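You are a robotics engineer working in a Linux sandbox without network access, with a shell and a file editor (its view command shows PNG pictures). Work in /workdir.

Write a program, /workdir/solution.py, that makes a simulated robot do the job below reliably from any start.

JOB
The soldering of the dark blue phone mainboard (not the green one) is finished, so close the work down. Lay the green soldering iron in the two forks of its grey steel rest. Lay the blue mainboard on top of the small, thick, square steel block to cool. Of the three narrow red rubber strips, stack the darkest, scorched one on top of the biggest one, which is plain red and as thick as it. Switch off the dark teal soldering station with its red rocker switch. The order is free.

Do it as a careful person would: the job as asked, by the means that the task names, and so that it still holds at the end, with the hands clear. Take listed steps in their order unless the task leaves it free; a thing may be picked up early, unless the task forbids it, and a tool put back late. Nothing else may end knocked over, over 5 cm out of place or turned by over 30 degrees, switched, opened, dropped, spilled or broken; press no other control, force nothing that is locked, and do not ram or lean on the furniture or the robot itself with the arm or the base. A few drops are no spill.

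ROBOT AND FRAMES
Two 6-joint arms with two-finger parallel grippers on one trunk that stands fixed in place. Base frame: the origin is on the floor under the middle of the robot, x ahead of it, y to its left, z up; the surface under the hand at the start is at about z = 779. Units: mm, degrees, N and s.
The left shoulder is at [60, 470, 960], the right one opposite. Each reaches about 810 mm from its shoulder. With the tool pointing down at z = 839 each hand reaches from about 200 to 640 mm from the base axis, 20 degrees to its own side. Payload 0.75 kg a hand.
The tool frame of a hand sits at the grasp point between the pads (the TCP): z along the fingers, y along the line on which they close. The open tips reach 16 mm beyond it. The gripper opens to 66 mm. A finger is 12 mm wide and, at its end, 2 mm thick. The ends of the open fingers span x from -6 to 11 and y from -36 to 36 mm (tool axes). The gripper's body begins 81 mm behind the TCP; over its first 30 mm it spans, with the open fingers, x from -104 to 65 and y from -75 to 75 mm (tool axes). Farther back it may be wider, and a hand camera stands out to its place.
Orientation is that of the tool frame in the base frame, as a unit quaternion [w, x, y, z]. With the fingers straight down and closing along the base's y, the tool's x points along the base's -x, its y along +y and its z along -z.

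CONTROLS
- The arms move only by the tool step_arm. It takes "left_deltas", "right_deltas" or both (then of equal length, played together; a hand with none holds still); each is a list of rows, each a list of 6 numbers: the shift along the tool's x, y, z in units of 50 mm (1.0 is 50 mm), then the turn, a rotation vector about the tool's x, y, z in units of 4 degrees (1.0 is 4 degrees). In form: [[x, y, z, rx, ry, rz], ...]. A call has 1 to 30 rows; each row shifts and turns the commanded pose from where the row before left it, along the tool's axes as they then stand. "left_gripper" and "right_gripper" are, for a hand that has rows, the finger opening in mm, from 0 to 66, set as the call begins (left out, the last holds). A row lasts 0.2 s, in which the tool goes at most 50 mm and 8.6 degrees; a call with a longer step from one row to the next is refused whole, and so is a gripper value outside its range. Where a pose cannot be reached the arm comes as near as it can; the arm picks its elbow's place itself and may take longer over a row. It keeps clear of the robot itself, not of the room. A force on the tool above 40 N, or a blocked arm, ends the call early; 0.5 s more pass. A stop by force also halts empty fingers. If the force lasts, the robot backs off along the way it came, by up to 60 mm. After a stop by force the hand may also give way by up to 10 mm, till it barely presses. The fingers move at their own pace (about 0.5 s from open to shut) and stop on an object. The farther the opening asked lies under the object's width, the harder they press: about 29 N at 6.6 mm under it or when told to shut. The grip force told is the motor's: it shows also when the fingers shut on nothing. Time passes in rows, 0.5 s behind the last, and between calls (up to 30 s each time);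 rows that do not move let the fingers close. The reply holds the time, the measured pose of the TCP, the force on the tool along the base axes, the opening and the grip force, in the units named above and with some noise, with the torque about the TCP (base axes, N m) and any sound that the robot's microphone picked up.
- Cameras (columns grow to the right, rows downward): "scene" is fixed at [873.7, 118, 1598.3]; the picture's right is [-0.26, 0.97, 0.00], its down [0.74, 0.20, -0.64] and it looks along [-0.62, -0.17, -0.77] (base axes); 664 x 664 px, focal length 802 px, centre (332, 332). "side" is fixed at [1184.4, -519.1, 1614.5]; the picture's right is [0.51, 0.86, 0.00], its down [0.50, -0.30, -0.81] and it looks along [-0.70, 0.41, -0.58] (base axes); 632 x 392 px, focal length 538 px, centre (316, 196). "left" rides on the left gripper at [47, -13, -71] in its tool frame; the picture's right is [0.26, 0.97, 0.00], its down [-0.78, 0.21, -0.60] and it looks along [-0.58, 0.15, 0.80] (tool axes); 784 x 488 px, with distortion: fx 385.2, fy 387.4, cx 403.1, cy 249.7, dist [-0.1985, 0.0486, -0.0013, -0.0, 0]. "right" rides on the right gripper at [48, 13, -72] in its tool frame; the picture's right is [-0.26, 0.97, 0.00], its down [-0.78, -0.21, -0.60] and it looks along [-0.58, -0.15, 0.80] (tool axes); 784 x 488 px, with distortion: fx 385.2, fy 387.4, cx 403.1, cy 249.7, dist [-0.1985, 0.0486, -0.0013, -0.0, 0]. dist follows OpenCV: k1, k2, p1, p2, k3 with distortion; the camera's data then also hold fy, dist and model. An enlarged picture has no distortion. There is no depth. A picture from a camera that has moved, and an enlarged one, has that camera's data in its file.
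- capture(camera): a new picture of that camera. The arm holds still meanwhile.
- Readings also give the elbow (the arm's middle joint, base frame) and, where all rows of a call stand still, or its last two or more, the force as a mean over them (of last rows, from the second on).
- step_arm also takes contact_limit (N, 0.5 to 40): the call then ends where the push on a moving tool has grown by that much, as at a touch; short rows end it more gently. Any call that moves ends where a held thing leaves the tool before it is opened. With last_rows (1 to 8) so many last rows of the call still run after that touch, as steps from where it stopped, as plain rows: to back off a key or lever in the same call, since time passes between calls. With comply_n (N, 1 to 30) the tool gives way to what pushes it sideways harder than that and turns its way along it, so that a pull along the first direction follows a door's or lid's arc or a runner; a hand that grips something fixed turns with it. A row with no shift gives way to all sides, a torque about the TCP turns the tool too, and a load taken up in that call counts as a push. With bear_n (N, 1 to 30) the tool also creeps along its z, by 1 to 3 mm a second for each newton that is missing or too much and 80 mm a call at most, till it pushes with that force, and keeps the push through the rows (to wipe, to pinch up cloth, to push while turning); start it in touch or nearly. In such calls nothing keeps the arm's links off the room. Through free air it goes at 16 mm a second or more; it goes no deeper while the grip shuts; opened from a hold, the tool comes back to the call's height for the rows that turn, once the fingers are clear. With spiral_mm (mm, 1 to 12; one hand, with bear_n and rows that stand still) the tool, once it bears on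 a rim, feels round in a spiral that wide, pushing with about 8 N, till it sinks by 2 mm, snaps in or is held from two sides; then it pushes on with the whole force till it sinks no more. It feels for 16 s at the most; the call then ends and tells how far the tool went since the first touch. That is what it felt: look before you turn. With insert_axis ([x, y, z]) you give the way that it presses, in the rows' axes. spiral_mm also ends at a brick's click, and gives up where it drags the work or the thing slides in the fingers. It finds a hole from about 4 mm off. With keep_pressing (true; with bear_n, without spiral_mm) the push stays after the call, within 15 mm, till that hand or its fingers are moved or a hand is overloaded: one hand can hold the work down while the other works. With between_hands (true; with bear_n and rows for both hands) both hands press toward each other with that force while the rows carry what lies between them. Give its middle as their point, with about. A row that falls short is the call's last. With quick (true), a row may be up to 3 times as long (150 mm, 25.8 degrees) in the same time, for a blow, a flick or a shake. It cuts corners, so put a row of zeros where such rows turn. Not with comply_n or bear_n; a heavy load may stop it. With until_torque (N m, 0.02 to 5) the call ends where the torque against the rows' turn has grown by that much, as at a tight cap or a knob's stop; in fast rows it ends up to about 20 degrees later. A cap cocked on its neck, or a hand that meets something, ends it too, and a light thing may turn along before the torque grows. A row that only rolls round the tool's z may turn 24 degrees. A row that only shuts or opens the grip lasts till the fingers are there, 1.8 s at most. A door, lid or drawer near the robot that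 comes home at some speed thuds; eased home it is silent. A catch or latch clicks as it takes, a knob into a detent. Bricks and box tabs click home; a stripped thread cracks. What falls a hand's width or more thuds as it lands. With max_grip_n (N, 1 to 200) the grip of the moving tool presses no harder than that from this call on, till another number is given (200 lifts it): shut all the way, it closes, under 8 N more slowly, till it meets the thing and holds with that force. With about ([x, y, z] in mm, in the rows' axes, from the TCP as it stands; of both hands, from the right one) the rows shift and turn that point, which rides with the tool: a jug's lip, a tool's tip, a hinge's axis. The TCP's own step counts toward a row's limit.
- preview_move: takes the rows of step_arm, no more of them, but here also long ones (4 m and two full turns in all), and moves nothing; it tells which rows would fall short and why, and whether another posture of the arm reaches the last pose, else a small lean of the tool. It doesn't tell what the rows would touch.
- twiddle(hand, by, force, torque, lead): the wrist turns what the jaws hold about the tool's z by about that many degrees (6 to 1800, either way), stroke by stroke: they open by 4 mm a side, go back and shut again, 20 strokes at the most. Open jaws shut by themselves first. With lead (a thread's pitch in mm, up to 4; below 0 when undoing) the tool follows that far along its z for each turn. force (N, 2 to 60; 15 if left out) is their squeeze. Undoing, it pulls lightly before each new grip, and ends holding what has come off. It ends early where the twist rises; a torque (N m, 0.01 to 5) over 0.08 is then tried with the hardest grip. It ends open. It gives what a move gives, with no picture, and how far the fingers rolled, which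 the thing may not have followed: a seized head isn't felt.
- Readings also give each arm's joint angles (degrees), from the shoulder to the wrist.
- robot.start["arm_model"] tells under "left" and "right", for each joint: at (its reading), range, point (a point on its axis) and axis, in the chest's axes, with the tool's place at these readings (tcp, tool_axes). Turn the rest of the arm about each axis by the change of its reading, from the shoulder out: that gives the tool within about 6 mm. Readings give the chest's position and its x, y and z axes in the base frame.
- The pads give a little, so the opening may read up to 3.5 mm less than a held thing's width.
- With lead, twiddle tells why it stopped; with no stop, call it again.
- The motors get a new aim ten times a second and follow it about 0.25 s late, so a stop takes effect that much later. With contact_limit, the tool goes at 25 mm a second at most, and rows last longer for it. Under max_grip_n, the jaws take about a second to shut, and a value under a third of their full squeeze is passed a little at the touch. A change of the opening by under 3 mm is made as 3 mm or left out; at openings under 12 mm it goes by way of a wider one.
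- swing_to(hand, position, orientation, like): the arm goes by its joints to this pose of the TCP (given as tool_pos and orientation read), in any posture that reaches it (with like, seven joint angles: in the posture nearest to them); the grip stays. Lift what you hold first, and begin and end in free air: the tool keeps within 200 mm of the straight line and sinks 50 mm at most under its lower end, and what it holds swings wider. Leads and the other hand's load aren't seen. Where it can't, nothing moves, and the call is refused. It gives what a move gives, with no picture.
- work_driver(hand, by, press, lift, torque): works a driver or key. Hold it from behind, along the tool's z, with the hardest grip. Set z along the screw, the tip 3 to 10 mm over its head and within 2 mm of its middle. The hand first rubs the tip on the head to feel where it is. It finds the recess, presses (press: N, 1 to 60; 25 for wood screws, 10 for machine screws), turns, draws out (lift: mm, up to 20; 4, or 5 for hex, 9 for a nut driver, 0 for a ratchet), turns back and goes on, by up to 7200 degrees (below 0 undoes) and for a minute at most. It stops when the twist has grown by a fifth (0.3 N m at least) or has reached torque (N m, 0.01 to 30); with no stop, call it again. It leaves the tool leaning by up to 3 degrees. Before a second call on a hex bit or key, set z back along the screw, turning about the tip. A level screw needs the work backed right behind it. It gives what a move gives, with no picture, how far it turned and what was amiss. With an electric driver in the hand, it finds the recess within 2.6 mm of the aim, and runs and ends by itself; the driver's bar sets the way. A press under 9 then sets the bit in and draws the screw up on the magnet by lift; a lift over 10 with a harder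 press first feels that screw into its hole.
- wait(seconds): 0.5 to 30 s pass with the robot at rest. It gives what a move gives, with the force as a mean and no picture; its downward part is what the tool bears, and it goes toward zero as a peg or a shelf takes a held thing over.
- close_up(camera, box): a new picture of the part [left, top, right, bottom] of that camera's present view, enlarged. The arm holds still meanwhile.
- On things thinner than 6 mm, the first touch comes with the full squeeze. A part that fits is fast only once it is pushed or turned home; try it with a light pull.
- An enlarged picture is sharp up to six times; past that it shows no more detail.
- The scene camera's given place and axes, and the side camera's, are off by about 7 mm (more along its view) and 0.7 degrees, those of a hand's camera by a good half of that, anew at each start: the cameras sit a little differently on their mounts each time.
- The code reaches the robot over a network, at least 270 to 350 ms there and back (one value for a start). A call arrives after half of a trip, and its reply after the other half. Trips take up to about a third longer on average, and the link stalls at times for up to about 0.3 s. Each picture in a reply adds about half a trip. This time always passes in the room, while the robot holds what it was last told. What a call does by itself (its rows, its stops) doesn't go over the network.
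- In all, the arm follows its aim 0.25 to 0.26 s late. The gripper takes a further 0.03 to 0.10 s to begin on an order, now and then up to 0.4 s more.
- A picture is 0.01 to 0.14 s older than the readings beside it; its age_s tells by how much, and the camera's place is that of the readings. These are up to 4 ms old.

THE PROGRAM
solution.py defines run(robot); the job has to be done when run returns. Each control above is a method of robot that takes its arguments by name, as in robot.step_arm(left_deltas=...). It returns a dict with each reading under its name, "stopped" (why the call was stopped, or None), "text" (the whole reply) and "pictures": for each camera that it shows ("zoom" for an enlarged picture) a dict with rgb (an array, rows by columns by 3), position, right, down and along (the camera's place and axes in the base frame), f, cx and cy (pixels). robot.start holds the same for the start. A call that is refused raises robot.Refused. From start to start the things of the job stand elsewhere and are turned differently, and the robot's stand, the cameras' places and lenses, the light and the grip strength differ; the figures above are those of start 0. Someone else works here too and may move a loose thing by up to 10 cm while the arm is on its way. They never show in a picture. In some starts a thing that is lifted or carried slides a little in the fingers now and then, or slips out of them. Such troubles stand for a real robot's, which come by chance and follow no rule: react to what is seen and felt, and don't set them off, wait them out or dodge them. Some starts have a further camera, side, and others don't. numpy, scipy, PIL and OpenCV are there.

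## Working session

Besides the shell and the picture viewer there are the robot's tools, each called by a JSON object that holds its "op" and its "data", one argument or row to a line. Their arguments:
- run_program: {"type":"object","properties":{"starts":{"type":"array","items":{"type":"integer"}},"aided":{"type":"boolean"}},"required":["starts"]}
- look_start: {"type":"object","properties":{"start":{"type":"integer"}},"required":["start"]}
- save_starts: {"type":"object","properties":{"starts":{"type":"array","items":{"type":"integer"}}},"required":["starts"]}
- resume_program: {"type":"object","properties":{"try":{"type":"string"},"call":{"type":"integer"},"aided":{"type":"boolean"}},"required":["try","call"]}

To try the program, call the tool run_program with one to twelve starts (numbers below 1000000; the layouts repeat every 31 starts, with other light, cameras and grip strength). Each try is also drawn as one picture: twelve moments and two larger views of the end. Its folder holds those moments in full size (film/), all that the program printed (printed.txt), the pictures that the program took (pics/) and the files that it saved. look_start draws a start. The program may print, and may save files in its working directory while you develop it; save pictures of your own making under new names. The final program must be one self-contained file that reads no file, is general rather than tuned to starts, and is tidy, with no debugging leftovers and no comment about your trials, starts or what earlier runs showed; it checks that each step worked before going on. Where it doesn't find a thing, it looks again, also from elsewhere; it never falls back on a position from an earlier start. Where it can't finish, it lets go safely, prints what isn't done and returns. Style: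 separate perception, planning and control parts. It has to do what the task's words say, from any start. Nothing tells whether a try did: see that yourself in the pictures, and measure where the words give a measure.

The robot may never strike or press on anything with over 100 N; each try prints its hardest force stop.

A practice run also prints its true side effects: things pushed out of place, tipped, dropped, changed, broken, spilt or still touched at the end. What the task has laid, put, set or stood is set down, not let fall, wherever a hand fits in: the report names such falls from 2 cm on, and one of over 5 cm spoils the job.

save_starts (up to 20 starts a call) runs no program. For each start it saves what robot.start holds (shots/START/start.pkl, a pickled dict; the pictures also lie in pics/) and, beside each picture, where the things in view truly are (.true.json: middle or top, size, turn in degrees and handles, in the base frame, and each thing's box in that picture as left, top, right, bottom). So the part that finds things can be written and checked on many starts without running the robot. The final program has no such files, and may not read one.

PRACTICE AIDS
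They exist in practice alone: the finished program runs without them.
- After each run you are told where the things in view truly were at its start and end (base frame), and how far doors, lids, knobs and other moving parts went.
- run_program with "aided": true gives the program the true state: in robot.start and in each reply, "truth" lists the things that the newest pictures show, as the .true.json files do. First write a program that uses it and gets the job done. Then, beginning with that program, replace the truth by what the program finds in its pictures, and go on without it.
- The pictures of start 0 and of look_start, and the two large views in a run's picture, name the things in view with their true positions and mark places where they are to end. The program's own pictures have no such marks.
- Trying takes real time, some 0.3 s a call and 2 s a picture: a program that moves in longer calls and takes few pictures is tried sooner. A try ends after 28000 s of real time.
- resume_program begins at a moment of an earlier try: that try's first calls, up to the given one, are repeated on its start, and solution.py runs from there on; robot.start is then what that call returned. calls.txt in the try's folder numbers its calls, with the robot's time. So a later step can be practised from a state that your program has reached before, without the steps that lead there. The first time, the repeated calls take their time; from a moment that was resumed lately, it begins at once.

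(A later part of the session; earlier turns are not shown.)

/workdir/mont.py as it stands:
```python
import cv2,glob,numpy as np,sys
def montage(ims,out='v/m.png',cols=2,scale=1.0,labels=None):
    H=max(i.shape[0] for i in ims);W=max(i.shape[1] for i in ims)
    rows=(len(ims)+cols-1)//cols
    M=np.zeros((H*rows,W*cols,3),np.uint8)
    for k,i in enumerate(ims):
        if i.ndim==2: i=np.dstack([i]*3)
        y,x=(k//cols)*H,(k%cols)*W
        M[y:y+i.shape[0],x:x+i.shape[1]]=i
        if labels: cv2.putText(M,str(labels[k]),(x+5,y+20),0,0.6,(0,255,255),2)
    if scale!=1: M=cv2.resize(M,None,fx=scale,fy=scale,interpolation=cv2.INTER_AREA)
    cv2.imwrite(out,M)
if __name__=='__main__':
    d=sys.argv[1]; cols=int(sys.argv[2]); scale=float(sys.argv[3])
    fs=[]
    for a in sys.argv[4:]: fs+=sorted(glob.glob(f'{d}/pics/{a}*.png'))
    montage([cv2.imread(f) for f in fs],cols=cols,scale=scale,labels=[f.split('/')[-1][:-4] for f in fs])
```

```bash
cd /workdir && cat src/30_things.py
```

```text
# ======================================================================================
# Perception: where the things are
# ======================================================================================

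def tones(rgb):
    """Brightness, redness and blueness on a log scale, so that shade changes only the first."""
    red, green, blue = np.moveaxis(np.log(np.float32(rgb) + 8), -1, 0)
    return np.stack([(red + green + blue) / 3, red - green, blue - green], -1)


def reddish(rgb):
    _, red, blue = np.moveaxis(tones(rgb), -1, 0)
    return (red > 0.25) & (red < 1.15) & (blue < 0.03) & (blue > -0.6 * red - 0.05)


def white_balance(views):
    """The gains that give the red pad its usual colour in the pictures of one camera."""
    plans = [Plan.of([view], WORK_AREA, PAD_Z, 2.0) for view in views]
    pad = np.concatenate([plan.rgb[reddish(plan.rgb)] for plan in plans])
    return np.array([140, 72, 59]) / np.median(pad, 0) if len(pad) > 500 else np.ones(3)


@dataclass(frozen=True)
class Material:
    """The ranges of the three tones and of the fine grain, in balanced pictures."""
    light: tuple = (0, 9)
    red: tuple = (-9, 9)
    blue: tuple = (-9, 9)
    grain: tuple = (-9, 9)

    def match(self, layers):
        """How well the tones, and the grain if given, fit these ranges, from 0 to 1."""
        return np.prod([np.clip(1 + np.minimum(layer - low, high - layer) / slack, 0, 1) for layer, (low, high), slack
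                        in zip(layers, astuple(self), (0.25, 0.05, 0.05, 0.025))], 0)

    def share(self, plan):
        """The match of each cell of a plan with 1 mm cells."""
        sharp = tones(plan.rgb)
        grain = np.sqrt(np.abs(cv2.cornerMinEigenVal(sharp[..., 0], 7)))
        return self.match([*cv2.split(plan.smooth(sharp, 1.2)), grain]) * plan.seen


def pieces(start, end):
    """The middle part of an edge, cut into short pieces."""
    start, end = np.array(start, float), np.array(end, float)
    count = int(np.clip(round(np.linalg.norm(end - start) / 15), 1, 5))
    stops = np.linspace(start + 0.1 * (end - start), end - 0.1 * (end - start), count + 1)
    return list(zip(stops, stops[1:]))


@dataclass(frozen=True)
class Box:
    """A kind of thing. Its frame has x along its length and the origin in the middle of its top."""
    name: str
    length: float
    width: float
    depth: float                        # from the origin down to where it rests
    bases: tuple                        # the heights on which it may rest, the usual one first
    material: Material
    surround: Material = None
    trust: float = 0.75                 # the weight of an edge at which the material does not end
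    least: float = 0.3                  # the lowest score that counts as a sighting

    def rim(self):
        corners = np.array([[1, 1, 0], [-1, 1, 0], [-1, -1, 0], [1, -1, 0]]) * [self.length / 2, self.width / 2, 0]
        return list(zip(corners, np.roll(corners, -1, 0)))

    def edges(self, eye):
        """The edges that show from `eye`; the first four are the outline."""
        drop = self.depth * UP
        return self.rim() + [(a - drop, b - drop) for a, b in self.rim()
                             if self.depth > 4.5 and unit(eye - a) @ unit(a + b) > 0.2]


class Handle(Box):
    """Round and tapering, with the origin on its axis and the thick end toward +x."""

    def edges(self, eye):
        axis = np.array([1.0, 0, 0])
        across = unit(np.cross(eye, axis))
        edges = [(-40 * axis + s * 5.7 * across, 44 * axis + s * 7.0 * across) for s in (-1, 1)]
        for sign, radius in ((-1, 3.0), (1, 5.0)):
            end = sign * self.length / 2 * axis
            end = end - radius * np.cross(axis, across) * np.clip(3 * sign * unit(eye - end)[0], -1, 1)
            edges.append((end - 3 * across, end + 3 * across))
        return edges


class Board(Box):
    """Straight along one side, notched along the other."""

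    def edges(self, eye):
        lines = [[(-30, -20.5), (30, -20.5)], [(30, -20), (30, 10)], [(-30.4, -20), (-28.4, 13)], [(-8, 20.3), (11, 20.3)],
                 [(17, 17.5), (26, 17.5)], [(-24, 20.5), (-15, 20.5)]]
        return [([*a, 0], [*b, 0]) for a, b in lines]


class Rest(Box):
    """A plate with two forks on it."""
    FORK_X, FORK_BED, FORK_TOP = 40.0, 20.0, 36.0

    def edges(self, eye):
        edges = self.rim()
        for x in (-self.FORK_X, self.FORK_X):
            for face in (x - 2, x + 2):
                edges.append(([face, -12, self.FORK_BED], [face, 12, self.FORK_BED]))
            near = x + 2 * np.sign(eye[0] - x)
            edges += [([near, s * 16.5, self.FORK_BED], [near, s * 22, self.FORK_TOP - 1]) for s in (-1, 1)]
        return edges


REST = Rest("iron rest", 130, 50, 4, (BENCH_Z,),
            Material((4.05, 5.1), (-0.06, 0.025), (-0.02, 0.08), (0, 0.04)))
BLOCK = Box("steel block", 39, 39, 20, (MAT_Z,),
            Material((4.6, 9), (-0.04, 0.06), (-0.07, 0.04), (0, 0.035)), least=0.42)
PLAIN = Box("biggest strip", 104, 28, 7, (MAT_Z,), Material(red=(0.53, 0.63), blue=(-0.145, -0.06)))
SCORCHED = Box("scorched strip", 98, 26.5, 8, (PAD_Z,), Material(red=(0.28, 0.5), blue=(-0.15, -0.06)), least=0.36)
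IRON = Handle("soldering iron", 127, 13, 7, (PAD_Z, BENCH_Z + REST.depth + Rest.FORK_BED),
              Material(red=(-9, -0.2), blue=(-9, -0.18)), trust=0.1, least=0.2)
BOARD = Board("blue mainboard", 60, 41, 2, (PAD_Z, MAT_Z + BLOCK.depth),
              Material((3.8, 5), (-0.16, 0.06), (-0.02, 0.16), (0.055, 9)),
              surround=Material(grain=(0, 0.05)), trust=0.4, least=0.25)
ROCKER = Box("station's rocker", 20, 13, 4, (BENCH_Z + 49,), Material(red=(0.45, 9), blue=(-0.07, 0.2)),
             surround=Material((3.7, 5), (-0.3, -0.07), (-0.04, 0.14)))


@dataclass
class Thing:
    kind: Box
    pose: Pose
    score: float = 0.0                  # how well its edges and its colour match, from 0 to 1
    shown: float = 0.0                  # the share of it that is in view

    @property
    def yaw(self):
        return bearing(self.pose.R[:, 0])

    @property
    def tilt(self):
        return float(np.degrees(np.arccos(min(1.0, self.pose.R[2, 2]))))

    def patch(self, views, length, width, x=0.0, z=0.0, cell=1.0):
        """The pictures redrawn in the thing's own axes."""
        local = [view.at(self.pose.inverse() @ view.pose) for view in views]
        return Plan.of(local, [x - length / 2, x + length / 2, -width / 2, width / 2], z, cell)


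def candidates(kind, plan, count):
    """The poses at which a rectangle of the kind's size has its colour inside and edges all round."""
    share = np.where(plan.seen, kind.material.share(plan), 0.3)
    sure = np.float32(cv2.erode(np.uint8(plan.seen), np.ones((5, 5))))
    layers = [np.float32(layer[::2, ::2]) for layer in
              (cv2.blur(share, (3, 3)), plan.smooth(tones(plan.rgb), 1.3), sure)]
    length, width = round(kind.length / 2), round(kind.width / 2)
    size = np.array(layers[0].shape[::-1])
    span = int(np.hypot(*size))
    found = []
    for yaw in np.arange(0, 90 if length == width else 180, 5.0):
        warp = cv2.getRotationMatrix2D(tuple(size / 2), -yaw, 1.0)
        warp[:, 2] += (span - size) / 2
        inside, image, seen = (cv2.warpAffine(layer, warp, (span, span)) for layer in layers)
        score = cv2.blur(inside, (width, length)) ** 2
        for axis, window, half in ((1, (1, length), kind.width / 4), (0, (width, 1), kind.length / 4)):
            step = (np.roll(image, 1, axis) - np.roll(image, -1, axis)) * seen[..., None]
            strength = np.linalg.norm(cv2.blur(step, window), axis=2)
            edge = strength / (strength + 0.1) + 0.4 * (1 - cv2.blur(seen, window))
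            edge = np.sqrt(np.abs(cv2.dilate(edge, np.ones((3, 3)))))
            score *= np.roll(edge, round(half), axis) * np.roll(edge, -round(half), axis)
        peaks = np.argwhere((score == cv2.dilate(score, np.ones((9, 9)))) & (score > 0.03))
        cells = np.c_[peaks[:, ::-1], np.ones(len(peaks))] @ cv2.invertAffineTransform(warp).T
        found += zip(score[tuple(peaks.T)], plan.points(2 * cells[:, ::-1]), [yaw] * len(peaks))
    chosen = []
    for _, point, yaw in sorted(found, key=lambda peak: -peak[0]):
        if len(chosen) < count and all(np.linalg.norm(point - other.p) > 0.4 * kind.width for other in chosen):
            chosen.append(Pose(point, turn(yaw * UP)))
    return chosen + [pose.nudged(np.r_[0, 0, 0, 180 * UP]) for pose in chosen if isinstance(kind, (Handle, Board))]


class EdgeScan:
    """The steps in colour that the pictures show across each piece of a thing's edges."""
    STRIDE, SAMPLES = 0.25, 14

    def __init__(self, kind, pose, views, span):
        self.offsets = np.arange(-span, span + 0.1, self.STRIDE)
        scans = [self.scan(kind, pose, view) for view in views]
        self.sides, self.motion, self.crests, self.free = (np.concatenate(part) for part in zip(*scans))

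    def scan(self, kind, pose, view):
        eye = view.pose.p
        edges = [pieces(*edge) for edge in kind.edges(pose.inner(eye))]
        sides = np.repeat(np.arange(len(edges)), [len(edge) for edge in edges])
        ends = pose.outer(np.concatenate(edges))
        middles = ends.mean(1)
        across = unit(np.cross(ends[:, 1] - ends[:, 0], middles - eye))
        across *= np.where(across @ (pose.p - eye) > 0, -1, 1)[:, None]
        motion = np.c_[across, np.radians(np.cross(middles - pose.p, across))]
        along = np.linspace(ends[:, 0], ends[:, 1], self.SAMPLES, axis=1)
        pixels = view.project(along[:, None] + self.offsets[:, None, None] * across[:, None, None])
        u, v = np.float32(pixels).reshape(-1, self.SAMPLES, 2).transpose(2, 0, 1)
        shape = pixels.shape[:3]
        free = cv2.remap(view.free(), u, v, cv2.INTER_NEAREST).reshape(shape).mean(2) > 0.9
        free = minimum_filter1d(free, 7, axis=1)
        profile = tones(cv2.remap(view.rgb, u, v, cv2.INTER_LINEAR)).reshape(shape + (3,)).mean(2)
        blur = max(0.45, 0.8 * np.linalg.norm(pose.p - eye) / view.focal[0]) / self.STRIDE
        strength = 2.5 * blur * np.linalg.norm(gaussian_filter1d(profile, blur, axis=1, order=1) * [1, 1.5, 1], axis=2)
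        crests = (strength == maximum_filter1d(strength, 3, axis=1)) * free * strength ** 2 / (strength ** 2 + 0.01)
        inside = kind.material.match(np.moveaxis(profile, -1, 0))
        leaving = np.clip(-20 * gaussian_filter1d(inside, 8, axis=1, order=1, mode="nearest") / 0.8, 0, 1)
        crests *= np.where(sides[:, None] < 4, kind.trust + (1 - kind.trust) * leaving, 1)
        seen = free.any(1)
        return sides[seen], motion[seen], crests[seen], free[seen]

    def evidence(self, steps, softness):
        """For each step of the thing's pose and each piece: how well an edge shows, and if it could."""
        nearness = np.exp(-0.5 * ((self.offsets[:, None] - self.offsets) / softness) ** 2)
        table = (self.crests[:, None] * nearness).max(2)
        index = np.rint((steps @ self.motion.T - self.offsets[0]) / self.STRIDE).astype(int)
        where = np.arange(len(table)), np.clip(index, 0, len(self.offsets) - 1)
        return table[where] * (index == where[1]), self.free[where]


def refit(thing, views, spread):
    """Lays the thing's edges on the pictures'. `spread` is how far its pose may be off, in its own axes."""
    random = np.random.default_rng(0)
    kind, pose, spread = thing.kind, thing.pose, np.array(spread, float)
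    axes = np.kron(np.eye(2), pose.R)
    for width, stages in ((1.0, (2.0, 1.3, 0.9)), (0.25, (0.9, 0.6))):
        scan = EdgeScan(kind, pose, views, 5 + width * 3 * spread[:3].max())
        steps = (random.normal(size=(10000, 6)) * width * spread) @ axes.T
        for softness in stages:
            evidence, free = scan.evidence(steps, softness)
            stray = ((steps + pose.minus(thing.pose)) @ axes / np.maximum(spread, 1e-6)) ** 2
            best = steps[np.argsort(0.15 * stray.sum(1) - np.where(free, evidence, 0.35).sum(1))[:60]]
            jitter = random.multivariate_normal(np.zeros(6), np.cov(best.T), 2000)
            steps = np.r_[best, best[random.integers(60, size=2000)] + 0.6 * jitter]
        pose = pose.nudged(best[0])
    evidence, free = (table[0] for table in scan.evidence(best[:1], 1.2))
    lenient = scan.evidence(best[:1], 2.0)[0][0]
    sides = [lenient[free & (scan.sides == side)] for side in range(4)]
    worst = min([side.mean() for side in sides if len(side)], default=0.0)
    thing = Thing(kind, pose)
    colour, thing.shown = colour_match(thing, views)
    thing.score = evidence[free].sum() / max(free.sum(), 1) * (0.4 + 0.6 * worst) * colour
    thing.dbg = (evidence[free].sum() / max(free.sum(), 1), worst, colour)
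    return thing


def colour_match(thing, views):
    """How well the thing's top and what is round it have their colours, and how much of the top shows."""
    kind = thing.kind
    plan = thing.patch(views, kind.length + 20, kind.width + 20)
    x, y, _ = np.moveaxis(np.abs(plan.grid()), -1, 0)
    margin = np.minimum(kind.length / 2 - x, kind.width / 2 - y)
    match = 1.0
    for material, region in ((kind.material, margin > 2), (kind.surround, margin < -5)):
        if material is not None:
            match *= material.share(plan)[region].sum() / max(plan.seen[region].sum(), 1)
    return match, plan.seen[margin > 0].mean()


def sighted(thing, shown):
    return thing.score > thing.kind.least and thing.shown > shown


def find(kind, views, area=WORK_AREA, bases=None):
    """The best match for a kind of thing, lying level or askew, in pictures from one place; or None."""
    poses = [pose for base in bases or kind.bases[:1]
             for pose in candidates(kind, Plan.of(views, area, base + kind.depth, 1.0), 5)]
    level = [refit(Thing(kind, pose), views, [2.5, 2.5, 1.5, 0, 0, 2]) for pose in poses]
    level.sort(key=lambda thing: -thing.score)
    askew = [refit(thing, views, [4, 4, 5, 5, 7, 4]) for thing in level[:3]]
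    ranked = [(thing.score * weight, thing) for things, weight in ((level, 1.0), (askew, 0.8))
              for thing in things if sighted(thing, 0.8) and thing.score * weight > kind.least]
    return max(ranked, key=lambda entry: entry[0], default=(0, None))[1]


def find_near(thing, view):
    """Looks for the thing again around its last place."""
    (x, y, z), kind = thing.pose.p, thing.kind
    span = kind.length / 2 + 70
    return find(kind, [view], [x - span, x + span, y - span, y + span], kind.bases)


def rocker_marks(rocker, view):
    """Where the camera sees the white O and I on the rocker, at the rocker's height, or None."""
    plan = rocker.patch([view], 60, 60, cell=0.25)
    _, red, _ = cv2.split(tones(plan.rgb))
    body = np.uint8((red > 0.5) & plan.seen)
    count, labels, stats, _ = cv2.connectedComponentsWithStats(body)
    if count < 2:
        return None
    hull = cv2.convexHull(cv2.findNonZero(np.uint8(labels == 1 + stats[1:, cv2.CC_STAT_AREA].argmax())))
    body = cv2.fillConvexPoly(np.zeros_like(body), hull, 1)
    face = cv2.erode(body, np.ones((9, 9))) > 0
    if face.sum() < 1500 or not plan.seen[cv2.dilate(body, np.ones((7, 7))) > 0].all():
        return None
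    green = cv2.GaussianBlur(np.float32(plan.rgb[..., 1]), (0, 0), 1.0)
    white = face * (green - cv2.morphologyEx(green, cv2.MORPH_OPEN, np.ones((27, 27))))
    count, labels, stats, centres = cv2.connectedComponentsWithStats(np.uint8(white > 0.4 * white.max()))
    if count < 3:
        return None
    ring, bar = 1 + np.argsort(-stats[1:, cv2.CC_STAT_AREA])[:2]
    marks = plan.points(centres[[ring, bar], ::-1])
    return rocker.pose.outer(marks) if 4 < np.linalg.norm(marks[0] - marks[1]) < 11 else None


def lamp_lit(rocker, view):
    """Whether a lamp shines beyond the rocker's I end, which is its +x; None if that place is hidden."""
    plan = rocker.patch([view], 36, 44, x=31, z=-rocker.kind.depth, cell=0.5)
    if not plan.seen[18:-18, 18:-18].all():
        return None
    light = np.where(plan.seen, plan.rgb.max(2), 0).astype(np.uint8)
    spots, panel = (cv2.morphologyEx(light, cv2.MORPH_OPEN, cv2.getStructuringElement(cv2.MORPH_ELLIPSE, (n, n)))
                    for n in (9, 25))
    glow = (np.log(spots + 8.0) - np.log(panel + 8.0))[10:-10, 10:-10]
    note("glow", glow.max())
    return bool(glow.max() > 0.4)


def crossing(eyes, points):
    """Where the lines from the cameras through the points meet, and by how much they miss it."""
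    across = [np.eye(3) - np.outer(ray, ray) for ray in unit(np.subtract(points, eyes))]
    point = np.linalg.solve(sum(across), sum(a @ eye for a, eye in zip(across, eyes)))
    return point, max(np.linalg.norm(a @ (point - eye)) for a, eye in zip(across, eyes))
```

```bash
cd /workdir && cat src/35_eyes.py src/40_planning.py src/50_control.py
```

```text
class Eyes:
    """Takes pictures, and hands them out with true camera poses and balanced colours."""
    TILE = 250.0                        # mm of bench across one close-up

    def __init__(self, robot, arms):
        """The arms must be out of the scene camera's way."""
        self.robot, self.arms = robot, arms
        self.overview = View.of(robot.capture(camera="scene")["pictures"]["scene"])
        self.first = [self.overview] + self.close_ups(WORK_AREA)
        self.gains = {"scene": white_balance([self.overview])}
        self.localiser = Localiser(Landmarks(self.first, WORK_AREA), {hand: arm.chain for hand, arm in arms.items()})
        for hand, arm in arms.items():
            arm.offsets = self.localiser.offsets[hand]

    def close_ups(self, area):
        size = np.array(self.overview.rgb.shape[1::-1])
        x, y = np.meshgrid(np.linspace(*area[:2], 21), np.linspace(*area[2:], 21))
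        points = np.c_[x.ravel(), y.ravel(), np.full(x.size, PAD_Z)]
        side = self.TILE * self.overview.focal[0] / np.linalg.norm(points.mean(0) - self.overview.pose.p)
        pixels = self.overview.project(points)
        pixels = pixels[((pixels > 0) & (pixels < size)).all(1)]
        if not len(pixels):
            return []
        starts = [np.linspace(low, high - side, int(np.ceil((high - low) / side))) if high - low > side
                  else [(low + high - side) / 2] for low, high in zip(pixels.min(0), pixels.max(0))]
        views = []
        for corner in product(*starts):
            corner = np.clip(corner, 0, size - side)
            if ((pixels > corner) & (pixels < corner + side)).all(1).mean() > 0.03:
                box = [int(edge) for edge in np.r_[corner, corner + side]]
                views.append(View.of(self.robot.close_up(camera="scene", box=box)["pictures"]["zoom"]))
        return views

    def corrected(self, views):
        return [view.at(self.localiser.scene_pose()).balanced(self.gains["scene"]) for view in views]

    def scene(self, area=WORK_AREA):
        return self.corrected(self.close_ups(area))

    def snapshot(self, arm):
        return arm.joints, View.of(self.robot.capture(camera=arm.hand)["pictures"][arm.hand])

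    def calibrate(self, arm, snapshots):
        """Learns the hand camera's mount and colours and the joints' offsets; False if it cannot."""
        hand, localiser = arm.hand, self.localiser
        views = [view.at(arm.chain.pose(joints).inverse() @ view.pose) for joints, view in snapshots]
        mount = fit_mount(views, OPEN)
        if mount is None:
            return False
        localiser.mounts[hand] = mount
        views = [replace(view, hidden=finger_mask(view.at(mount), OPEN)) for view in views]
        waiting = [(joints, view) for (joints, _), view in zip(snapshots, views)]
        for _ in range(2):
            waiting = [shot for shot in waiting if not localiser.add(hand, *shot).agreed]
        placed = [shot for shot in localiser.shots if shot.hand == hand and shot.agreed > 40]
        note("calib", hand, [(s.agreed, len(s.marks)) for s in localiser.shots], localiser.offsets[hand], localiser.scene_step)
        if len(placed) < 2:
            return False
        self.gains[hand] = white_balance([shot.view for shot in placed])
        return True

    def hand(self, arm, learn=False):
        """A picture from the hand. With `learn` it first serves to improve the joints' offsets."""
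        joints, view = self.snapshot(arm)
        view.hidden = finger_mask(view.at(self.localiser.mounts[arm.hand]), arm.opening)
        if learn:
            self.localiser.add(arm.hand, joints, view)
        return keep(view.at(self.localiser.camera_pose(arm.hand, joints)).balanced(self.gains[arm.hand]))


# ======================================================================================
# Planning
# ======================================================================================

TIP_MIDDLE = np.array([2.6, 0, TIP])    # in tool axes; the fingertip's edge runs along x
TIP_HEEL = np.array([7.9, 0, TIP])      # the end of that edge which is lowest in a lean
SAFE_Z = 900.0                          # an empty hand clears everything on the bench from here
MOST_HEADING = 110.0                    # beyond this the gripper's motor would point at the trunk


@dataclass(frozen=True)
class Task:
    """Lay `item` on `support`."""
    words: str
    item: Box
    support: Box
    seat: float                         # the height of the seat over the support's origin
    offsets: tuple                      # where along the item it may be gripped
    gap: float                          # between the item and each open finger
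    sink: float                         # how far under the item's underside the fingertips aim
    force: float
    carry_z: float                      # the height of the item's underside on the way
    route: tuple                        # (along, across) from the support; the last is for a look at it
    slack: tuple                        # allowed along, across and in degrees

    @property
    def period(self):
        return 90 if self.support.length == self.support.width else 180

    def goals(self, support):
        centre = support.pose.p + (self.seat + self.item.depth) * UP
        return [Pose(centre, turn((support.yaw + yaw) * UP)) for yaw in range(0, 360, self.period)]

    def fulfilled(self, thing, support):
        along, across, height = self.goals(support)[0].inner(thing.pose.p)
        errors = np.abs([along, across, wrap(thing.yaw - support.yaw, self.period)])
        note("  placed", np.array([along, across, height, errors[2], thing.tilt]))
        return bool((errors <= self.slack).all() and abs(height) < 5 and thing.tilt < 7)


IRON_TASK = Task("the iron in its rest", IRON, REST, Rest.FORK_BED, offsets=(0, -10, 10, 20), gap=10, sink=1.5,
                 force=200, carry_z=829, route=((110, 0), (55, 0)), slack=(14, 10, 10))
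STRIP_TASK = Task("the scorched strip on the biggest one", SCORCHED, PLAIN, 0, offsets=(0, -11, 11, -22, 22, -33, 33),
                  gap=6.5, sink=-1.5, force=14, carry_z=824, route=((35, 48),), slack=(12, 5, 8))
BOARD_TASK = Task("the mainboard on the block", BOARD, BLOCK, 0, offsets=(0, -6, 6, -14, 14), gap=8, sink=3,
                  force=14, carry_z=824, route=((0, 60),), slack=(7, 7, 45))


@dataclass
class Grip:
    hand: str
    hold: np.ndarray                    # the fingertips' middle in the thing's frame
    facing: int                         # 1 if the hand's camera looks along the thing's x, else -1
    lean: float

    def heading(self, pose):
        return bearing(self.facing * pose.R[:, 0])

    def tool(self, pose):
        """The tool's pose when it holds a thing that has the given pose."""
        tool = tool_pose(pose.outer(self.hold), self.heading(pose), self.lean)
        tips = tool.R @ TIP_MIDDLE
        return tool.shifted(-np.r_[tips[:2], tool.R[2] @ TIP_HEEL])


def clutter(task, thing, others, views):
    """For each offset, how crowded the two spots are where the fingers would come down."""
    kind = thing.kind
    plan = thing.patch(views, kind.length + 20, kind.width + 50, z=-kind.depth)
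    points = plan.grid()
    smooth = plan.smooth(tones(plan.rgb), 0.8)
    edges = np.sqrt(sum((np.gradient(smooth, axis=axis) ** 2).sum(2) for axis in (0, 1)))
    crowd = 4 * np.clip(edges / 0.12 - 0.25, 0, 1) * plan.seen
    for other in others:
        x, y, z = np.moveaxis(other.pose.inner(thing.pose.outer(points)), -1, 0)
        margin = 1 - 0.4 * z
        crowd += 12 * ((z < -1) & (np.abs(x) < other.kind.length / 2 + margin) & (np.abs(y) < other.kind.width / 2 + margin))
    aside = np.abs(points[..., 1]) - kind.width / 2
    spots = (aside > 2.5) & (aside < task.gap + 4)
    return [crowd[spots & (np.abs(points[..., 0] - offset) < 8)].mean() for offset in task.offsets]


def feasible(arm, grip, pose):
    tool = grip.tool(pose)
    return abs(grip.heading(pose)) < MOST_HEADING and arm.reaches(tool) and arm.reaches(tool.shifted(40 * UP))


def plan_goal(task, arm, grip, pose, support):
    """The reachable way to lay the item on its support that turns it least, or None."""
    goals = sorted(task.goals(support), key=lambda goal: abs(grip.heading(goal) - grip.heading(pose)))
    return next((goal for goal in goals if feasible(arm, grip, goal)), None)


def plan_grip(task, arms, thing, support, crowding):
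    """The cheapest grip with which one of the arms can both take the item and lay it down."""
    options = []
    for arm, (offset, crowd), facing, lean in product(arms, zip(task.offsets, crowding), (1, -1), (0, 12, 25)):
        grip = Grip(arm.hand, np.array([offset, 0, -thing.kind.depth - task.sink]), facing, lean)
        cost = crowd + (offset / 33) ** 2 + 0.005 * offset * facing + lean / 15
        cost += (np.linalg.norm(thing.pose.p - arm.chain.pivots[0]) + np.linalg.norm(support.pose.p - arm.chain.pivots[0])) / 400
        cost -= 0.1 * direction(grip.heading(thing.pose)) @ unit(thing.pose.p - arm.chain.pivots[0])
        options.append((cost, grip, arm))
    for _, grip, arm in sorted(options, key=lambda option: option[0]):
        if feasible(arm, grip, thing.pose) and plan_goal(task, arm, grip, thing.pose, support):
            return grip
    raise Failed(f"no hand can bring the {thing.kind.name} to the {support.kind.name}")


def plan_route(task, grip, start, goal):
    """The tool's poses from `start` to where the hand's camera shows the support beside the held item."""
    tool, heading = grip.tool(goal), grip.heading(goal)
    axes = np.array([direction(heading), direction(heading + 90)])
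    sides = np.sign(axes @ (start.p - goal.p))
    height = tool.p[2] + task.carry_z - (goal.p[2] - task.item.depth)
    return [Pose(np.r_[(goal.p + (sides * stop + [5, 0]) @ axes)[:2], height], tool.R) for stop in task.route]


def lookout(point, heading):
    """A pose from which the hand's camera shows the whole of a thing between the open fingers."""
    aside = 25 * direction(heading + 90)
    return tool_pose(point + 112 * UP - 40 * direction(heading) + aside * np.sign(aside[0] + 1e-3), heading)


def plan_press(arms, point):
    """The arm, and its tool's pose with the fingertips' heel on the point."""
    for lean, arm in product((18, 25, 32, 40), arms):
        tool = tool_pose(point, bearing(point - arm.chain.pivots[0]), lean)
        tool = tool.shifted(-tool.R @ TIP_HEEL)
        if all(arm.reaches(tool.shifted(15 * unit(point - arm.chain.pivots[0]) + rise * UP)) for rise in (-15, 60)):
            return arm, tool
    raise Failed("no hand reaches the rocker")


def parking(hand):
    return tool_pose([250, 620 if hand == "left" else -620, 1120], 0)


def survey_poses(hand):
    """Views of the hand's half of the bench, in many postures of the arm."""
    side = 1 if hand == "left" else -1
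    return [tool_pose([x, side * y, z], side * heading, lean) for x, y, z, heading, lean in (
        (290, 140, 970, -10, 0), (330, 130, 930, -75, 0), (400, 30, 930, 50, 8), (350, 90, 930, -25, 25),
        (400, 250, 1000, -50, -10), (400, 100, 1010, 0, -10), (280, 230, 1010, 0, -10), (480, 130, 1010, -20, 0))]


# ======================================================================================
# Control
# ======================================================================================

class Arm:
    """Moves one arm to true poses, leading each joint by as much as its friction holds it back."""
    FRICTION = np.array([0.2, 1.05, 0.55, 0.15, 0.3, 0.2])
    SAG = np.array([0.0, -0.45, 0.0, 0.0, -0.05, 0.0])

    def __init__(self, robot, hand):
        self.robot, self.hand = robot, hand
        self.chain = Chain(robot.start["arm_model"][hand], np.array(robot.start["chest position"]))
        self.offsets = np.zeros(6)
        self.read(robot.start)
        self.aim, self.sag = self.joints.copy(), self.SAG.copy()

    def read(self, reply):
        self.joints = np.array(reply[f"{self.hand}_joint angles"])[self.chain.used]
        self.opening = reply[f"{self.hand}_grip_width"]
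        self.squeeze = reply[f"{self.hand}_grip_force"]

    @property
    def pose(self):
        return self.chain.pose(self.joints + self.offsets)

    def joints_for(self, goal):
        """The true joint angles at `goal` with the elbow up and the wrist unflipped, or None."""
        sight = bearing(goal.p - self.chain.pivots[0]) - bearing(self.chain.tool.p - self.chain.pivots[0])
        seed = self.chain.home.copy()
        seed[0] += wrap(sight) * self.chain.axes[0, 2]
        twist = turn_vector(goal.R @ self.chain.pose(seed).R.T)[2]
        seed[5] = wrap(seed[5] + twist * np.sign(self.chain.axes[5, 2]))
        return self.chain.solve(goal, seed)

    def reaches(self, goal):
        joints = self.joints_for(goal)
        return joints is not None and joints[2] > 22 and abs(joints[5]) < 165

    def within_reach(self, goal):
        """The goal, drawn in toward the shoulder as far as needed."""
        inward = unit((self.chain.pivots[0] - goal.p) * [1, 1, 0])
        return next((pose for pose in (goal.shifted(d * inward) for d in range(0, 300, 10)) if self.reaches(pose)), goal)

    @staticmethod
    def between(start, end, share):
        """The pose part of the way from `start` to `end`; the heading never passes through 180."""
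        swing = bearing(-end.R[:, 0]) - bearing(-start.R[:, 0])
        rest = turn_vector(start.R.T @ turn(-swing * UP) @ end.R)
        return Pose(start.p + share * (end.p - start.p), turn(share * swing * UP) @ start.R @ turn(share * rest))

    def rows(self, aim, pace):
        start, end = self.chain.pose(self.aim), self.chain.pose(aim)
        angle = 50 * np.linalg.norm(self.between(start, end, 0.02).minus(start)[3:])
        count = int(np.ceil(max(np.linalg.norm(end.p - start.p) / pace, angle / min(7.5, pace / 3), 1)))
        shares = np.linspace(0, 1, count + 1)
        if count > 2:
            shares = np.r_[shares[:-1], 1 - np.array([0.45, 0.15, 0]) / count]
        poses = [self.between(start, end, share) for share in shares]
        steps = [a.inverse() @ b for a, b in zip(poses, poses[1:])]
        return [np.r_[step.p / 50, turn_vector(step.R) / 4].tolist() for step in steps]

    def send(self, rows, **options):
        """Plays the rows, and returns what was heard meanwhile."""
        heard = ""
        for first in range(0, len(rows), 30):
            try:
                reply = self.robot.step_arm(**{f"{self.hand}_deltas": rows[first:first + 30]}, **options)
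            except self.robot.Refused as refusal:
                raise Failed(f"a move was refused: {refusal}") from refusal
            self.read(reply)
            heard += str(reply.get("heard") or "")
            if reply["stopped"] or "out of reach" in reply["text"]:
                self.aim, self.sag = self.joints + self.SAG, self.SAG.copy()
                raise Failed(f"the {self.hand} arm stopped short: {reply['stopped'] or 'out of reach'}")
        return heard

    def move(self, goal, pace=35.0, opening=None, free=True):
        """One straight move at `pace` mm a row. In a free move the lead is learnt anew."""
        target = self.joints_for(goal)
        if target is None:
            raise Failed(f"the {self.hand} hand cannot reach {goal.p.round()}")
        before = self.joints
        travel = target - self.offsets - before
        nearly = self.chain.solve(self.between(self.pose, goal, 0.9), target)
        sense = np.sign(travel if nearly is None else target - nearly)
        lead = np.where(np.abs(travel) > 0.08, self.sag + sense * self.FRICTION, self.aim - before)
        aim = target - self.offsets + lead
        options = {} if opening is None else {f"{self.hand}_gripper": float(opening)}
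        heard = self.send(self.rows(aim, pace), **options)
        self.aim = aim
        if free:
            lag = aim - self.joints - self.sag
            slid = (self.joints - before) * sense > 0.15
            beyond = lag - np.clip(lag, -self.FRICTION, self.FRICTION)
            self.sag += np.where(slid, 0.7 * (lag - sense * self.FRICTION), beyond)
        return heard

    def settle(self, goal, pace=20.0, opening=None, within=1.0):
        """Moves to `goal` and corrects until the fingertips are over it and level."""
        for _ in range(4):
            error = goal.minus(self.pose)
            tips = goal.outer(TIP * UP) - self.pose.outer(TIP * UP)
            there = np.hypot(*tips[:2]) < within and abs(tips[2]) < 3 * within and np.abs(error[3:]).max() < 0.8 * within
            if there and opening is None:
                break
            self.move(goal, pace if np.linalg.norm(tips) > 8 else 6.0, opening)
            opening = None

    def lower(self, goal):
        """Goes down to a pose at which the tool may meet something, and steers on the way."""
        height = self.pose.p[2] - goal.p[2]
        if height > 18:
            self.move(goal.shifted(11 * UP), 6)
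        self.move(goal, 3, free=False)

    def rise(self, z):
        if self.pose.p[2] < z - 5:
            self.move(self.within_reach(self.pose.shifted((z - self.pose.p[2]) * UP)), 12)

    def travel(self, goal, opening=None):
        """Takes the empty hand to `goal` by a way that keeps clear of the bench."""
        goal = self.within_reach(goal)
        distance = np.linalg.norm((goal.p - self.pose.p)[:2])
        if distance > 60:
            self.rise(SAFE_Z)
        if distance > 280:
            low = min(goal, self.pose, key=lambda pose: pose.p[2])
            self.move(self.within_reach(low.shifted(max(1010 - low.p[2], 0) * UP)), 45, opening)
        elif distance > 60 and goal.p[2] < SAFE_Z - 20:
            self.move(self.within_reach(goal.shifted((SAFE_Z - goal.p[2]) * UP)), 35, opening)
        self.move(goal, 45 if goal.p[2] > SAFE_Z else 20, opening)

    def grip(self, opening, force=200.0):
        self.send([[0.0] * 6] * 2, **{f"{self.hand}_gripper": float(opening), "max_grip_n": force})

    def holds(self, kind):
        return self.squeeze > 3 and kind.width - 7 < self.opening < kind.width + 6
```

```bash
cd /workdir && cat src/60_job.py src/99_log.py; cat geo.py show.py dev.py
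```

```text
# ======================================================================================
# The job
# ======================================================================================

class Job:
    ATTEMPTS = 6
    LOOSE = [3, 3, 4, 3, 4, 3]          # how far a thing may be from where another picture put it
    IN_HAND = [4, 1, 2.5, 2, 9, 2]      # how far a held thing may have slid

    def __init__(self, robot):
        self.robot = robot
        self.arms = {hand: Arm(robot, hand) for hand in HANDS}
        self.eyes = None
        self.ready = []                 # the arms whose cameras are calibrated
        self.known = {}                 # where each kind of thing was last seen
        self.searches = Counter()
        self.misses = Counter()         # grips that did not hold
        self.doubted = {}               # supports that the loaded hand did not see

    # ----- getting about and looking

    def park(self, but=None):
        for arm in self.arms.values():
            if arm is not but and np.linalg.norm(arm.pose.p - parking(arm.hand).p) > 80:
                arm.travel(parking(arm.hand), OPEN)

    def withdraw(self):
        """Opens any hand that is down at the bench, and lifts it clear."""
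        for arm in self.arms.values():
            if arm.pose.p[2] < SAFE_Z:
                with suppress(Failed):
                    if arm.squeeze > 3 and arm.opening > 3:
                        arm.grip(min(arm.opening + 14, OPEN))
                    arm.rise(SAFE_Z)

    def prepare(self):
        self.park()
        self.eyes = Eyes(self.robot, self.arms)
        for arm in self.arms.values():
            self.park(but=arm)
            snapshots = []
            for pose in survey_poses(arm.hand):
                arm.travel(pose, OPEN)
                snapshots.append(self.eyes.snapshot(arm))
                if len(snapshots) >= 4 and self.eyes.calibrate(arm, snapshots):
                    self.ready.append(arm)
                    break
        views = self.eyes.corrected(self.eyes.first)
        for kind in (IRON, REST, SCORCHED, PLAIN, BOARD, BLOCK, ROCKER):
            self.known[kind] = tell("first", find(kind, views))

    def search_from_afar(self, kind):
        self.park()
        return find(kind, self.eyes.scene())

    def search_by_hand(self, kind):
        for arm in sorted(self.ready, key=lambda arm: (arm.hand == "right") != (kind in (IRON, REST, ROCKER))):
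            self.park(but=arm)
            for pose in survey_poses(arm.hand):
                arm.travel(pose, OPEN)
                thing = find(kind, [self.eyes.hand(arm)], bases=kind.bases)
                if thing:
                    return thing
        return None

    def locate(self, kind):
        """Where the thing was last seen; if it is lost, the two ways to search take turns."""
        if not self.known.get(kind):
            ways = [self.search_from_afar, self.search_by_hand][::-1 if self.searches[kind] % 2 else 1]
            self.searches[kind] += 1
            self.known[kind] = tell("search", ways[0](kind) or ways[1](kind))
        if not self.known[kind]:
            raise Failed(f"the {kind.name} is nowhere to be seen")
        return self.known[kind]

    def confirm(self, thing, kind, shown):
        """Notes a sighting, or that the thing is not where it was."""
        tell("confirm", thing)
        self.known[kind] = thing if thing and sighted(thing, shown) else None
        if not self.known[kind]:
            raise Failed(f"the {kind.name} is not where it was")
        return thing

    def inspect(self, arm, thing, heading):
        """Looks at a thing from straight above, and follows it if it lies a little elsewhere."""
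        self.park(but=arm)
        for _ in range(3):
            arm.travel(lookout(thing.pose.p, heading), OPEN)
            view = self.eyes.hand(arm, learn=True)
            before, thing = thing, self.confirm(find_near(thing, view), thing.kind, 0.8)
            if np.linalg.norm((thing.pose.p - before.pose.p)[:2]) < 25:
                break
        return thing, view

    # ----- laying one thing on another

    def choose_grip(self, task, arms, views):
        thing, support = self.known[task.item], self.known[task.support]
        others = [other for other in self.known.values() if other and other.kind not in (task.item, task.support)]
        crowding = clutter(task, thing, others, views)
        grip = plan_grip(task, arms, thing, support, crowding)
        grip.hold[2] -= 1.5 * min(self.misses[task.item], 3)
        note("  grip", grip, np.array(crowding))
        return grip

    def lay(self, task):
        """Brings the item to its support, unless it lies there already. True if it does."""
        support, thing = self.locate(task.support), self.locate(task.item)
        grip = self.choose_grip(task, self.ready, [])
        arm = self.arms[grip.hand]
        thing, view = self.inspect(arm, thing, grip.heading(thing.pose))
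        grip = self.choose_grip(task, [arm], [view])
        opening = min(task.item.width + 2 * task.gap, OPEN)
        arm.travel(grip.tool(thing.pose).shifted(40 * UP), opening)
        views = [view, self.eyes.hand(arm)]
        thing = self.confirm(refit(thing, views, self.LOOSE), task.item, 0.6)
        self.confirm(refit(thing, views[1:], [1, 1, 1, 0, 0, 1]), task.item, 0.5)
        self.known[task.item] = thing
        if task.fulfilled(thing, support):
            return True
        origin = grip.tool(thing.pose)
        self.take(task, arm, origin)
        try:
            goal = self.carry(task, arm, grip, thing)
        except Failed:
            if arm.holds(task.item):
                self.set_down(task, arm, origin)
            else:
                self.known[task.item] = None
            raise
        self.set_down(task, arm, grip.tool(goal))
        return self.check(task, arm, grip, goal)

    def take(self, task, arm, tool):
        arm.settle(tool.shifted(26 * UP))
        arm.lower(tool)
        note("  down", tool.minus(arm.pose))
        self.confirm(refit(self.known[task.item], [self.eyes.hand(arm)], [1.5, 1, 1.5, 1, 1, 1]), task.item, 0.4)
        arm.grip(0, task.force)
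        note("  shut", arm.opening, arm.squeeze)
        if not arm.holds(task.item):
            self.misses[task.item] += 1
            arm.grip(min(task.item.width + 2 * task.gap, OPEN))
            raise Failed(f"the fingers missed the {task.item.name}")

    def feel(self, task, arm, grip, held):
        """Checks that the item is still in the fingers, and where. Returns its pose in tool axes and the picture."""
        if not arm.holds(task.item):
            raise Failed(f"the {task.item.name} slipped out")
        view = self.eyes.hand(arm)
        thing = tell("held", refit(Thing(task.item, arm.pose @ held), [view], self.IN_HAND))
        if sighted(thing, 0.4):
            held = arm.pose.inverse() @ thing.pose
            grip.hold = held.inner(TIP_MIDDLE) - 5.3 * np.sin(np.radians(grip.lean)) * UP
            note("  hold", grip.hold, arm.opening)
        return held, view

    def carry(self, task, arm, grip, thing):
        """Brings the gripped item over its support, and returns the pose in which it is to lie."""
        support = self.known[task.support]
        held = arm.pose.inverse() @ thing.pose
        grip.hold[2] = held.inner(TIP_MIDDLE)[2]
        arm.move(arm.pose.shifted(max(task.carry_z + task.item.depth - thing.pose.p[2], 15) * UP), 8)
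        if not arm.holds(task.item):
            self.misses[task.item] += 1
            raise Failed(f"the {task.item.name} stayed behind")
        goal = plan_goal(task, arm, grip, thing.pose, support)
        if goal is None:
            raise Failed(f"the {task.support.name} is out of reach")
        for pose in plan_route(task, grip, arm.pose, goal):
            arm.move(arm.within_reach(pose), 14)
        held, view = self.feel(task, arm, grip, held)
        support = self.recheck(support, view)
        goal = plan_goal(task, arm, grip, goal, support)
        if goal is None:
            raise Failed(f"the {task.support.name} is out of reach")
        hover = (task.carry_z + task.item.depth - goal.p[2]) * UP
        arm.settle(grip.tool(goal).shifted(hover), 10, within=1.5)
        self.feel(task, arm, grip, held)
        return goal

    def recheck(self, support, view):
        """The support as the loaded hand sees it. Unseen, it counts only if a search found it there again."""
        seen = tell("peek", refit(support, [view], [4, 4, 1, 0, 0, 2.5]))
        doubted = self.doubted.get(support.kind)
        if not sighted(seen, 0.25):
            if doubted and np.linalg.norm(doubted.pose.p - support.pose.p) < 6:
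                return support
            self.doubted[support.kind] = support
        return self.confirm(seen, support.kind, 0.25)

    def set_down(self, task, arm, tool):
        arm.settle(Pose(np.r_[tool.p[:2], max(arm.pose.p[2], tool.p[2] + 15)], tool.R), 10)
        arm.lower(tool.shifted(-3 * UP))
        note("  put", tool.minus(arm.pose), arm.opening)
        arm.grip(min(task.item.width + 2 * task.gap, OPEN))
        arm.move(arm.pose.shifted(40 * UP), 8)

    def check(self, task, arm, grip, goal):
        near = self.eyes.hand(arm)
        thing, far = self.inspect(arm, Thing(task.item, goal), grip.heading(goal))
        thing = self.confirm(refit(thing, [near, far], self.LOOSE), task.item, 0.6)
        return task.fulfilled(thing, self.known[task.support])

    # ----- the switch

    def sight_rocker(self, arm, rocker):
        """The rocker with its +x toward the I, the O as the camera sees it, and the picture."""
        view = self.eyes.hand(arm)
        marks = rocker_marks(rocker, view)
        note("  marks", marks)
        if marks is None:
            self.confirm(None, ROCKER, 0)
        axis = rocker.pose.R[:, 0] * np.sign(rocker.pose.R[:, 0] @ (marks[1] - marks[0]))
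        return Thing(ROCKER, Pose(marks.mean(0), turn(bearing(axis) * UP))), marks[0], view

    def switch_off(self):
        """Presses the rocker's O end. True if the station's lamps are dark afterward."""
        rocker = self.locate(ROCKER)
        arm, tool = plan_press(self.ready, rocker.pose.p)
        ahead = direction(bearing(-tool.R[:, 0]))
        aside = np.cross(UP, ahead)
        watch = tool.shifted(60 * UP - 25 * ahead - 40 * aside * np.sign(aside[0]))
        self.park(but=arm)
        arm.travel(watch, OPEN)
        rocker, first, far = self.sight_rocker(arm, rocker)
        note("  lit", lamp_lit(rocker, far))
        tool = tool.shifted(first - tool.outer(TIP_HEEL))
        arm.move(tool.shifted(24 * UP), 12, 0)
        rocker, second, near = self.sight_rocker(arm, rocker)
        ring, miss = crossing([far.pose.p, near.pose.p], [first, second])
        note("  ring", ring, miss)
        if miss > 2.5 or abs(ring[2] - first[2]) > 12:
            self.confirm(None, ROCKER, 0)
        tool = tool.shifted(ring - 3.5 * rocker.pose.R[:, 0] - tool.outer(TIP_HEEL))
        arm.settle(tool.shifted(18 * UP))
        arm.move(tool.shifted(6 * UP), 4)
        for depth in (3, 7, 11, 15):
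            heard = arm.move(tool.shifted(-depth * UP), 3, free=False)
            note("  press", depth, tool.minus(arm.pose), heard)
            if "click" in heard:
                break
        arm.move(tool.shifted(25 * UP), 6)
        arm.move(arm.within_reach(watch), 15, OPEN)
        rocker, _, view = self.sight_rocker(arm, rocker)
        return lamp_lit(rocker, view) is False

    # ----- all of it

    def persist(self, step):
        for _ in range(self.ATTEMPTS):
            try:
                if step():
                    return True
            except Failed as trouble:
                print("Trouble:", trouble)
                note("TROUBLE", trouble)
                self.withdraw()
        return False

    def still_there(self, task):
        """Whether the scene camera shows the item where it was laid."""
        thing = self.known[task.item]
        x, y, _ = thing.pose.p
        views = self.eyes.scene([x - 60, x + 60, y - 60, y + 60])
        return bool(views) and sighted(tell("final", refit(thing, views, [2, 2, 1.5, 0, 0, 1.5])), 0.6)

    def do(self):
        """Returns what is not done."""
        self.prepare()
        done = {IRON_TASK: self.persist(lambda: self.lay(IRON_TASK))}
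        off = self.persist(self.switch_off)
        for task in (STRIP_TASK, BOARD_TASK):
            done[task] = self.persist(lambda: self.lay(task))
        self.park()
        for task in [task for task in done if not (done[task] and self.still_there(task))]:
            done[task] = self.persist(lambda: self.lay(task))
        self.park()
        return [task.words for task in done if not done[task]] + ([] if off else ["the station switched off"])


def run(robot):
    job = Job(robot)
    try:
        missing = job.do()
    except Failed as trouble:
        job.withdraw()
        missing = [f"the job could not be seen through ({trouble})"]
    print("Not done: " + "; ".join(missing) if missing else "All done.")


import pickle as _pickle, traceback as _tb
np.set_printoptions(linewidth=200, suppress=True, precision=1)
_NOTES = open("notes.txt", "w")
_LOG = []
def note(*a):
    print(len(_LOG) - 1, *a, file=_NOTES, flush=True)
_VIEWS = {}; _THINGS = []
def keep(v):
    _VIEWS[len(_LOG) - 1] = (v.pose.p, v.pose.R, np.packbits(v.hidden), v.rgb.reshape(-1, 3).mean(0)); return v
def tell(tag, t):
    if t is None: note(" ", tag, None); return t
    _THINGS.append((len(_LOG) - 1, tag, t.kind.name, t.pose.p, t.pose.R, t.score))
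    note(" ", tag, t.kind.name, t.pose.p, "yaw %.0f tilt %.0f score %.2f shown %.2f" % (t.yaw, t.tilt, t.score, t.shown), "(%.2f %.2f %.2f)" % getattr(t, "dbg", (0, 0, 0))); return t
class _Tap:
    def __init__(s, r):
        s._r = r; s.start = r.start; s.Refused = r.Refused; s.truth = r.start.get("truth"); s.last = r.start
        _LOG.append(("start", {}, r.start))
    def __getattr__(s, n):
        def f(**k):
            r = getattr(s._r, n)(**k); _LOG.append((n, k, r)); s.last = r
            if r.get("truth"): s.truth = r["truth"]
            if r.get("stopped") or "out of reach" in r["text"]: note("STOP", r.get("stopped"), [l for l in r["text"].split("\n") if "reach" in l])
            return r
        return f
_run = run
def run(robot):
    try:
        _run(_Tap(robot))
    except Exception:
        note(_tb.format_exc()); raise
    finally:
        for n, k, r in _LOG:
            for p in r.get("pictures", {}).values():
                p["rgb"] = cv2.imencode(".png", np.ascontiguousarray(p["rgb"]))[1]
        _pickle.dump(_LOG, open("log.pkl", "wb")); _pickle.dump((_VIEWS, _THINGS), open("seen.pkl", "wb"))
import numpy as np, cv2, pickle
from scipy.spatial.transform import Rotation as Rot
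from mont import montage
def R_of(q): return Rot.from_quat([q[1],q[2],q[3],q[0]]).as_matrix()
class Cam:
    def __init__(s,p):
        s.rgb=p['rgb']; s.C=np.array(p['position'],float)
        R=np.array([p['right'],p['down'],p['along']],float).T
        u,_,vt=np.linalg.svd(R); s.R=u@vt
        s.f=np.array([p['f'],p.get('fy',p['f'])]); s.c=np.array([p['cx'],p['cy']])
        s.dist=np.array(p.get('dist',[0]*5),float)
    def pix(s,n):
        x,y=n[...,0],n[...,1]; k1,k2,p1,p2,k3=s.dist
        r2=x*x+y*y; g=1+r2*(k1+r2*(k2+r2*k3))
        return np.stack([x*g+2*p1*x*y+p2*(r2+2*x*x),y*g+p1*(r2+2*y*y)+2*p2*x*y],-1)*s.f+s.c
    def project(s,P):
        d=(np.asarray(P,float)-s.C)@s.R
        z=np.maximum(d[...,2:],1e-3)
        return s.pix(np.clip(d[...,:2]/z,-3,3))
    def norm(s,uv):
        uv=np.asarray(uv,float); n=(uv-s.c)/s.f
        for _ in range(30): n=n+(uv-s.pix(n))/s.f
        return n
    def ray(s,uv):
        n=s.norm(uv); return np.concatenate([n,np.ones_like(n[...,:1])],-1)@s.R.T
    def onplane(s,uv,z):
        r=s.ray(uv); return s.C+r*((z-s.C[2])/r[...,2:])
    def ortho(s,x0,x1,y0,y1,z,res):
        X,Y=np.meshgrid(np.arange(x0,x1,res),np.arange(y0,y1,res),indexing='ij')
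        uv=s.project(np.dstack([X,Y,np.full_like(X,z,dtype=float)])).astype(np.float32)
        return cv2.remap(s.rgb,uv[...,0],uv[...,1],cv2.INTER_LINEAR)
def load(d):
    L=pickle.load(open(d+'/log.pkl','rb')); out=[]; last=L[0][2]
    for n,k,r in L:
        for p in r.get('pictures',{}).values():
            if p['rgb'].ndim<3: p['rgb']=cv2.imdecode(p['rgb'],1)
    for i,(n,k,r) in enumerate(L):
        if 'left_tool_pos' in r: last=r
        for c,p in r.get('pictures',{}).items():
            out.append(dict(i=i,cam=k.get('camera',c),zoom=c=='zoom',pic=p,read=last))
    return L,out
import sys,cv2
from geo import load
from mont import montage
L,P=load(sys.argv[1]); cols=int(sys.argv[2]); sc=float(sys.argv[3]); want=[int(a) for a in sys.argv[4:]]
Q=[p for p in P if p['i'] in want]
montage([p['pic']['rgb'][...,::-1] for p in Q],cols=cols,scale=sc,labels=[p['i'] for p in Q])
import glob,sys,time,pickle,os
exec(''.join(open(f).read() for f in sorted(glob.glob('/workdir/src/[1234]*.py'))))
note=lambda *a:None; keep=lambda v:v; tell=lambda a,t:t
from geo import load
from mont import montage
np.set_printoptions(linewidth=200,suppress=True,precision=1)
def views005(s):
    L,P=load(f'runs/005_start{s}'); sp,cams=pickle.load(open(f'cams{s}.pkl','rb')); out=[]
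    for i,h,pose,hid in cams:
        p=[p for p in P if p['i']==i and p['cam']==h][0]; v=View.of(p['pic']).at(Pose(**pose)); v.hidden=hid; out.append((i,h,v))
    return out
def scene005(s):
    L,P=load(f'runs/005_start{s}'); sp,cams=pickle.load(open(f'cams{s}.pkl','rb'))
    return [View.of(p['pic']).at(Pose(**sp)) for p in P if p['cam']=='scene' and p['i']>0]
OFF={0:(0,0),1:(-50,-50),2:(-50,0),7:(-50,-50),16:(-50,0),27:(-50,0)}
def top(p): return p.rgb[::-1,::-1,::-1].copy()
def grid(p):
    im=top(p); H,W=im.shape[:2]
    for x in np.arange(np.ceil(p.corner[0]/10)*10,p.corner[0]+H*p.cell,10):
        r=int(round(H-1-(x-p.corner[0])/p.cell)); cv2.line(im,(0,r),(8,r),(0,255,255)); cv2.putText(im,str(int(x)),(9,r+4),0,0.35,(0,255,255))
    for y in np.arange(np.ceil(p.corner[1]/10)*10,p.corner[1]+W*p.cell,10):
        c=int(round(W-1-(y-p.corner[1])/p.cell)); cv2.line(im,(c,0),(c,8),(0,255,255)); cv2.putText(im,str(int(y)),(c-12,20),0,0.35,(0,255,255))
    return im
def bal(v,g): return replace(v,rgb=np.uint8(np.clip(v.rgb*g,0,255)))
def data005(s):
    S=scene005(s); H=views005(s); A=[240,520,-200,280]
    g=white_balance(S[:1]); G={h:white_balance([v for i,k,v in H if k==h and v.pose.p[2]>955]) for h in HANDS}
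    return [bal(v,g) for v in S],[(i,h,bal(v,G[h])) for i,h,v in H]
```

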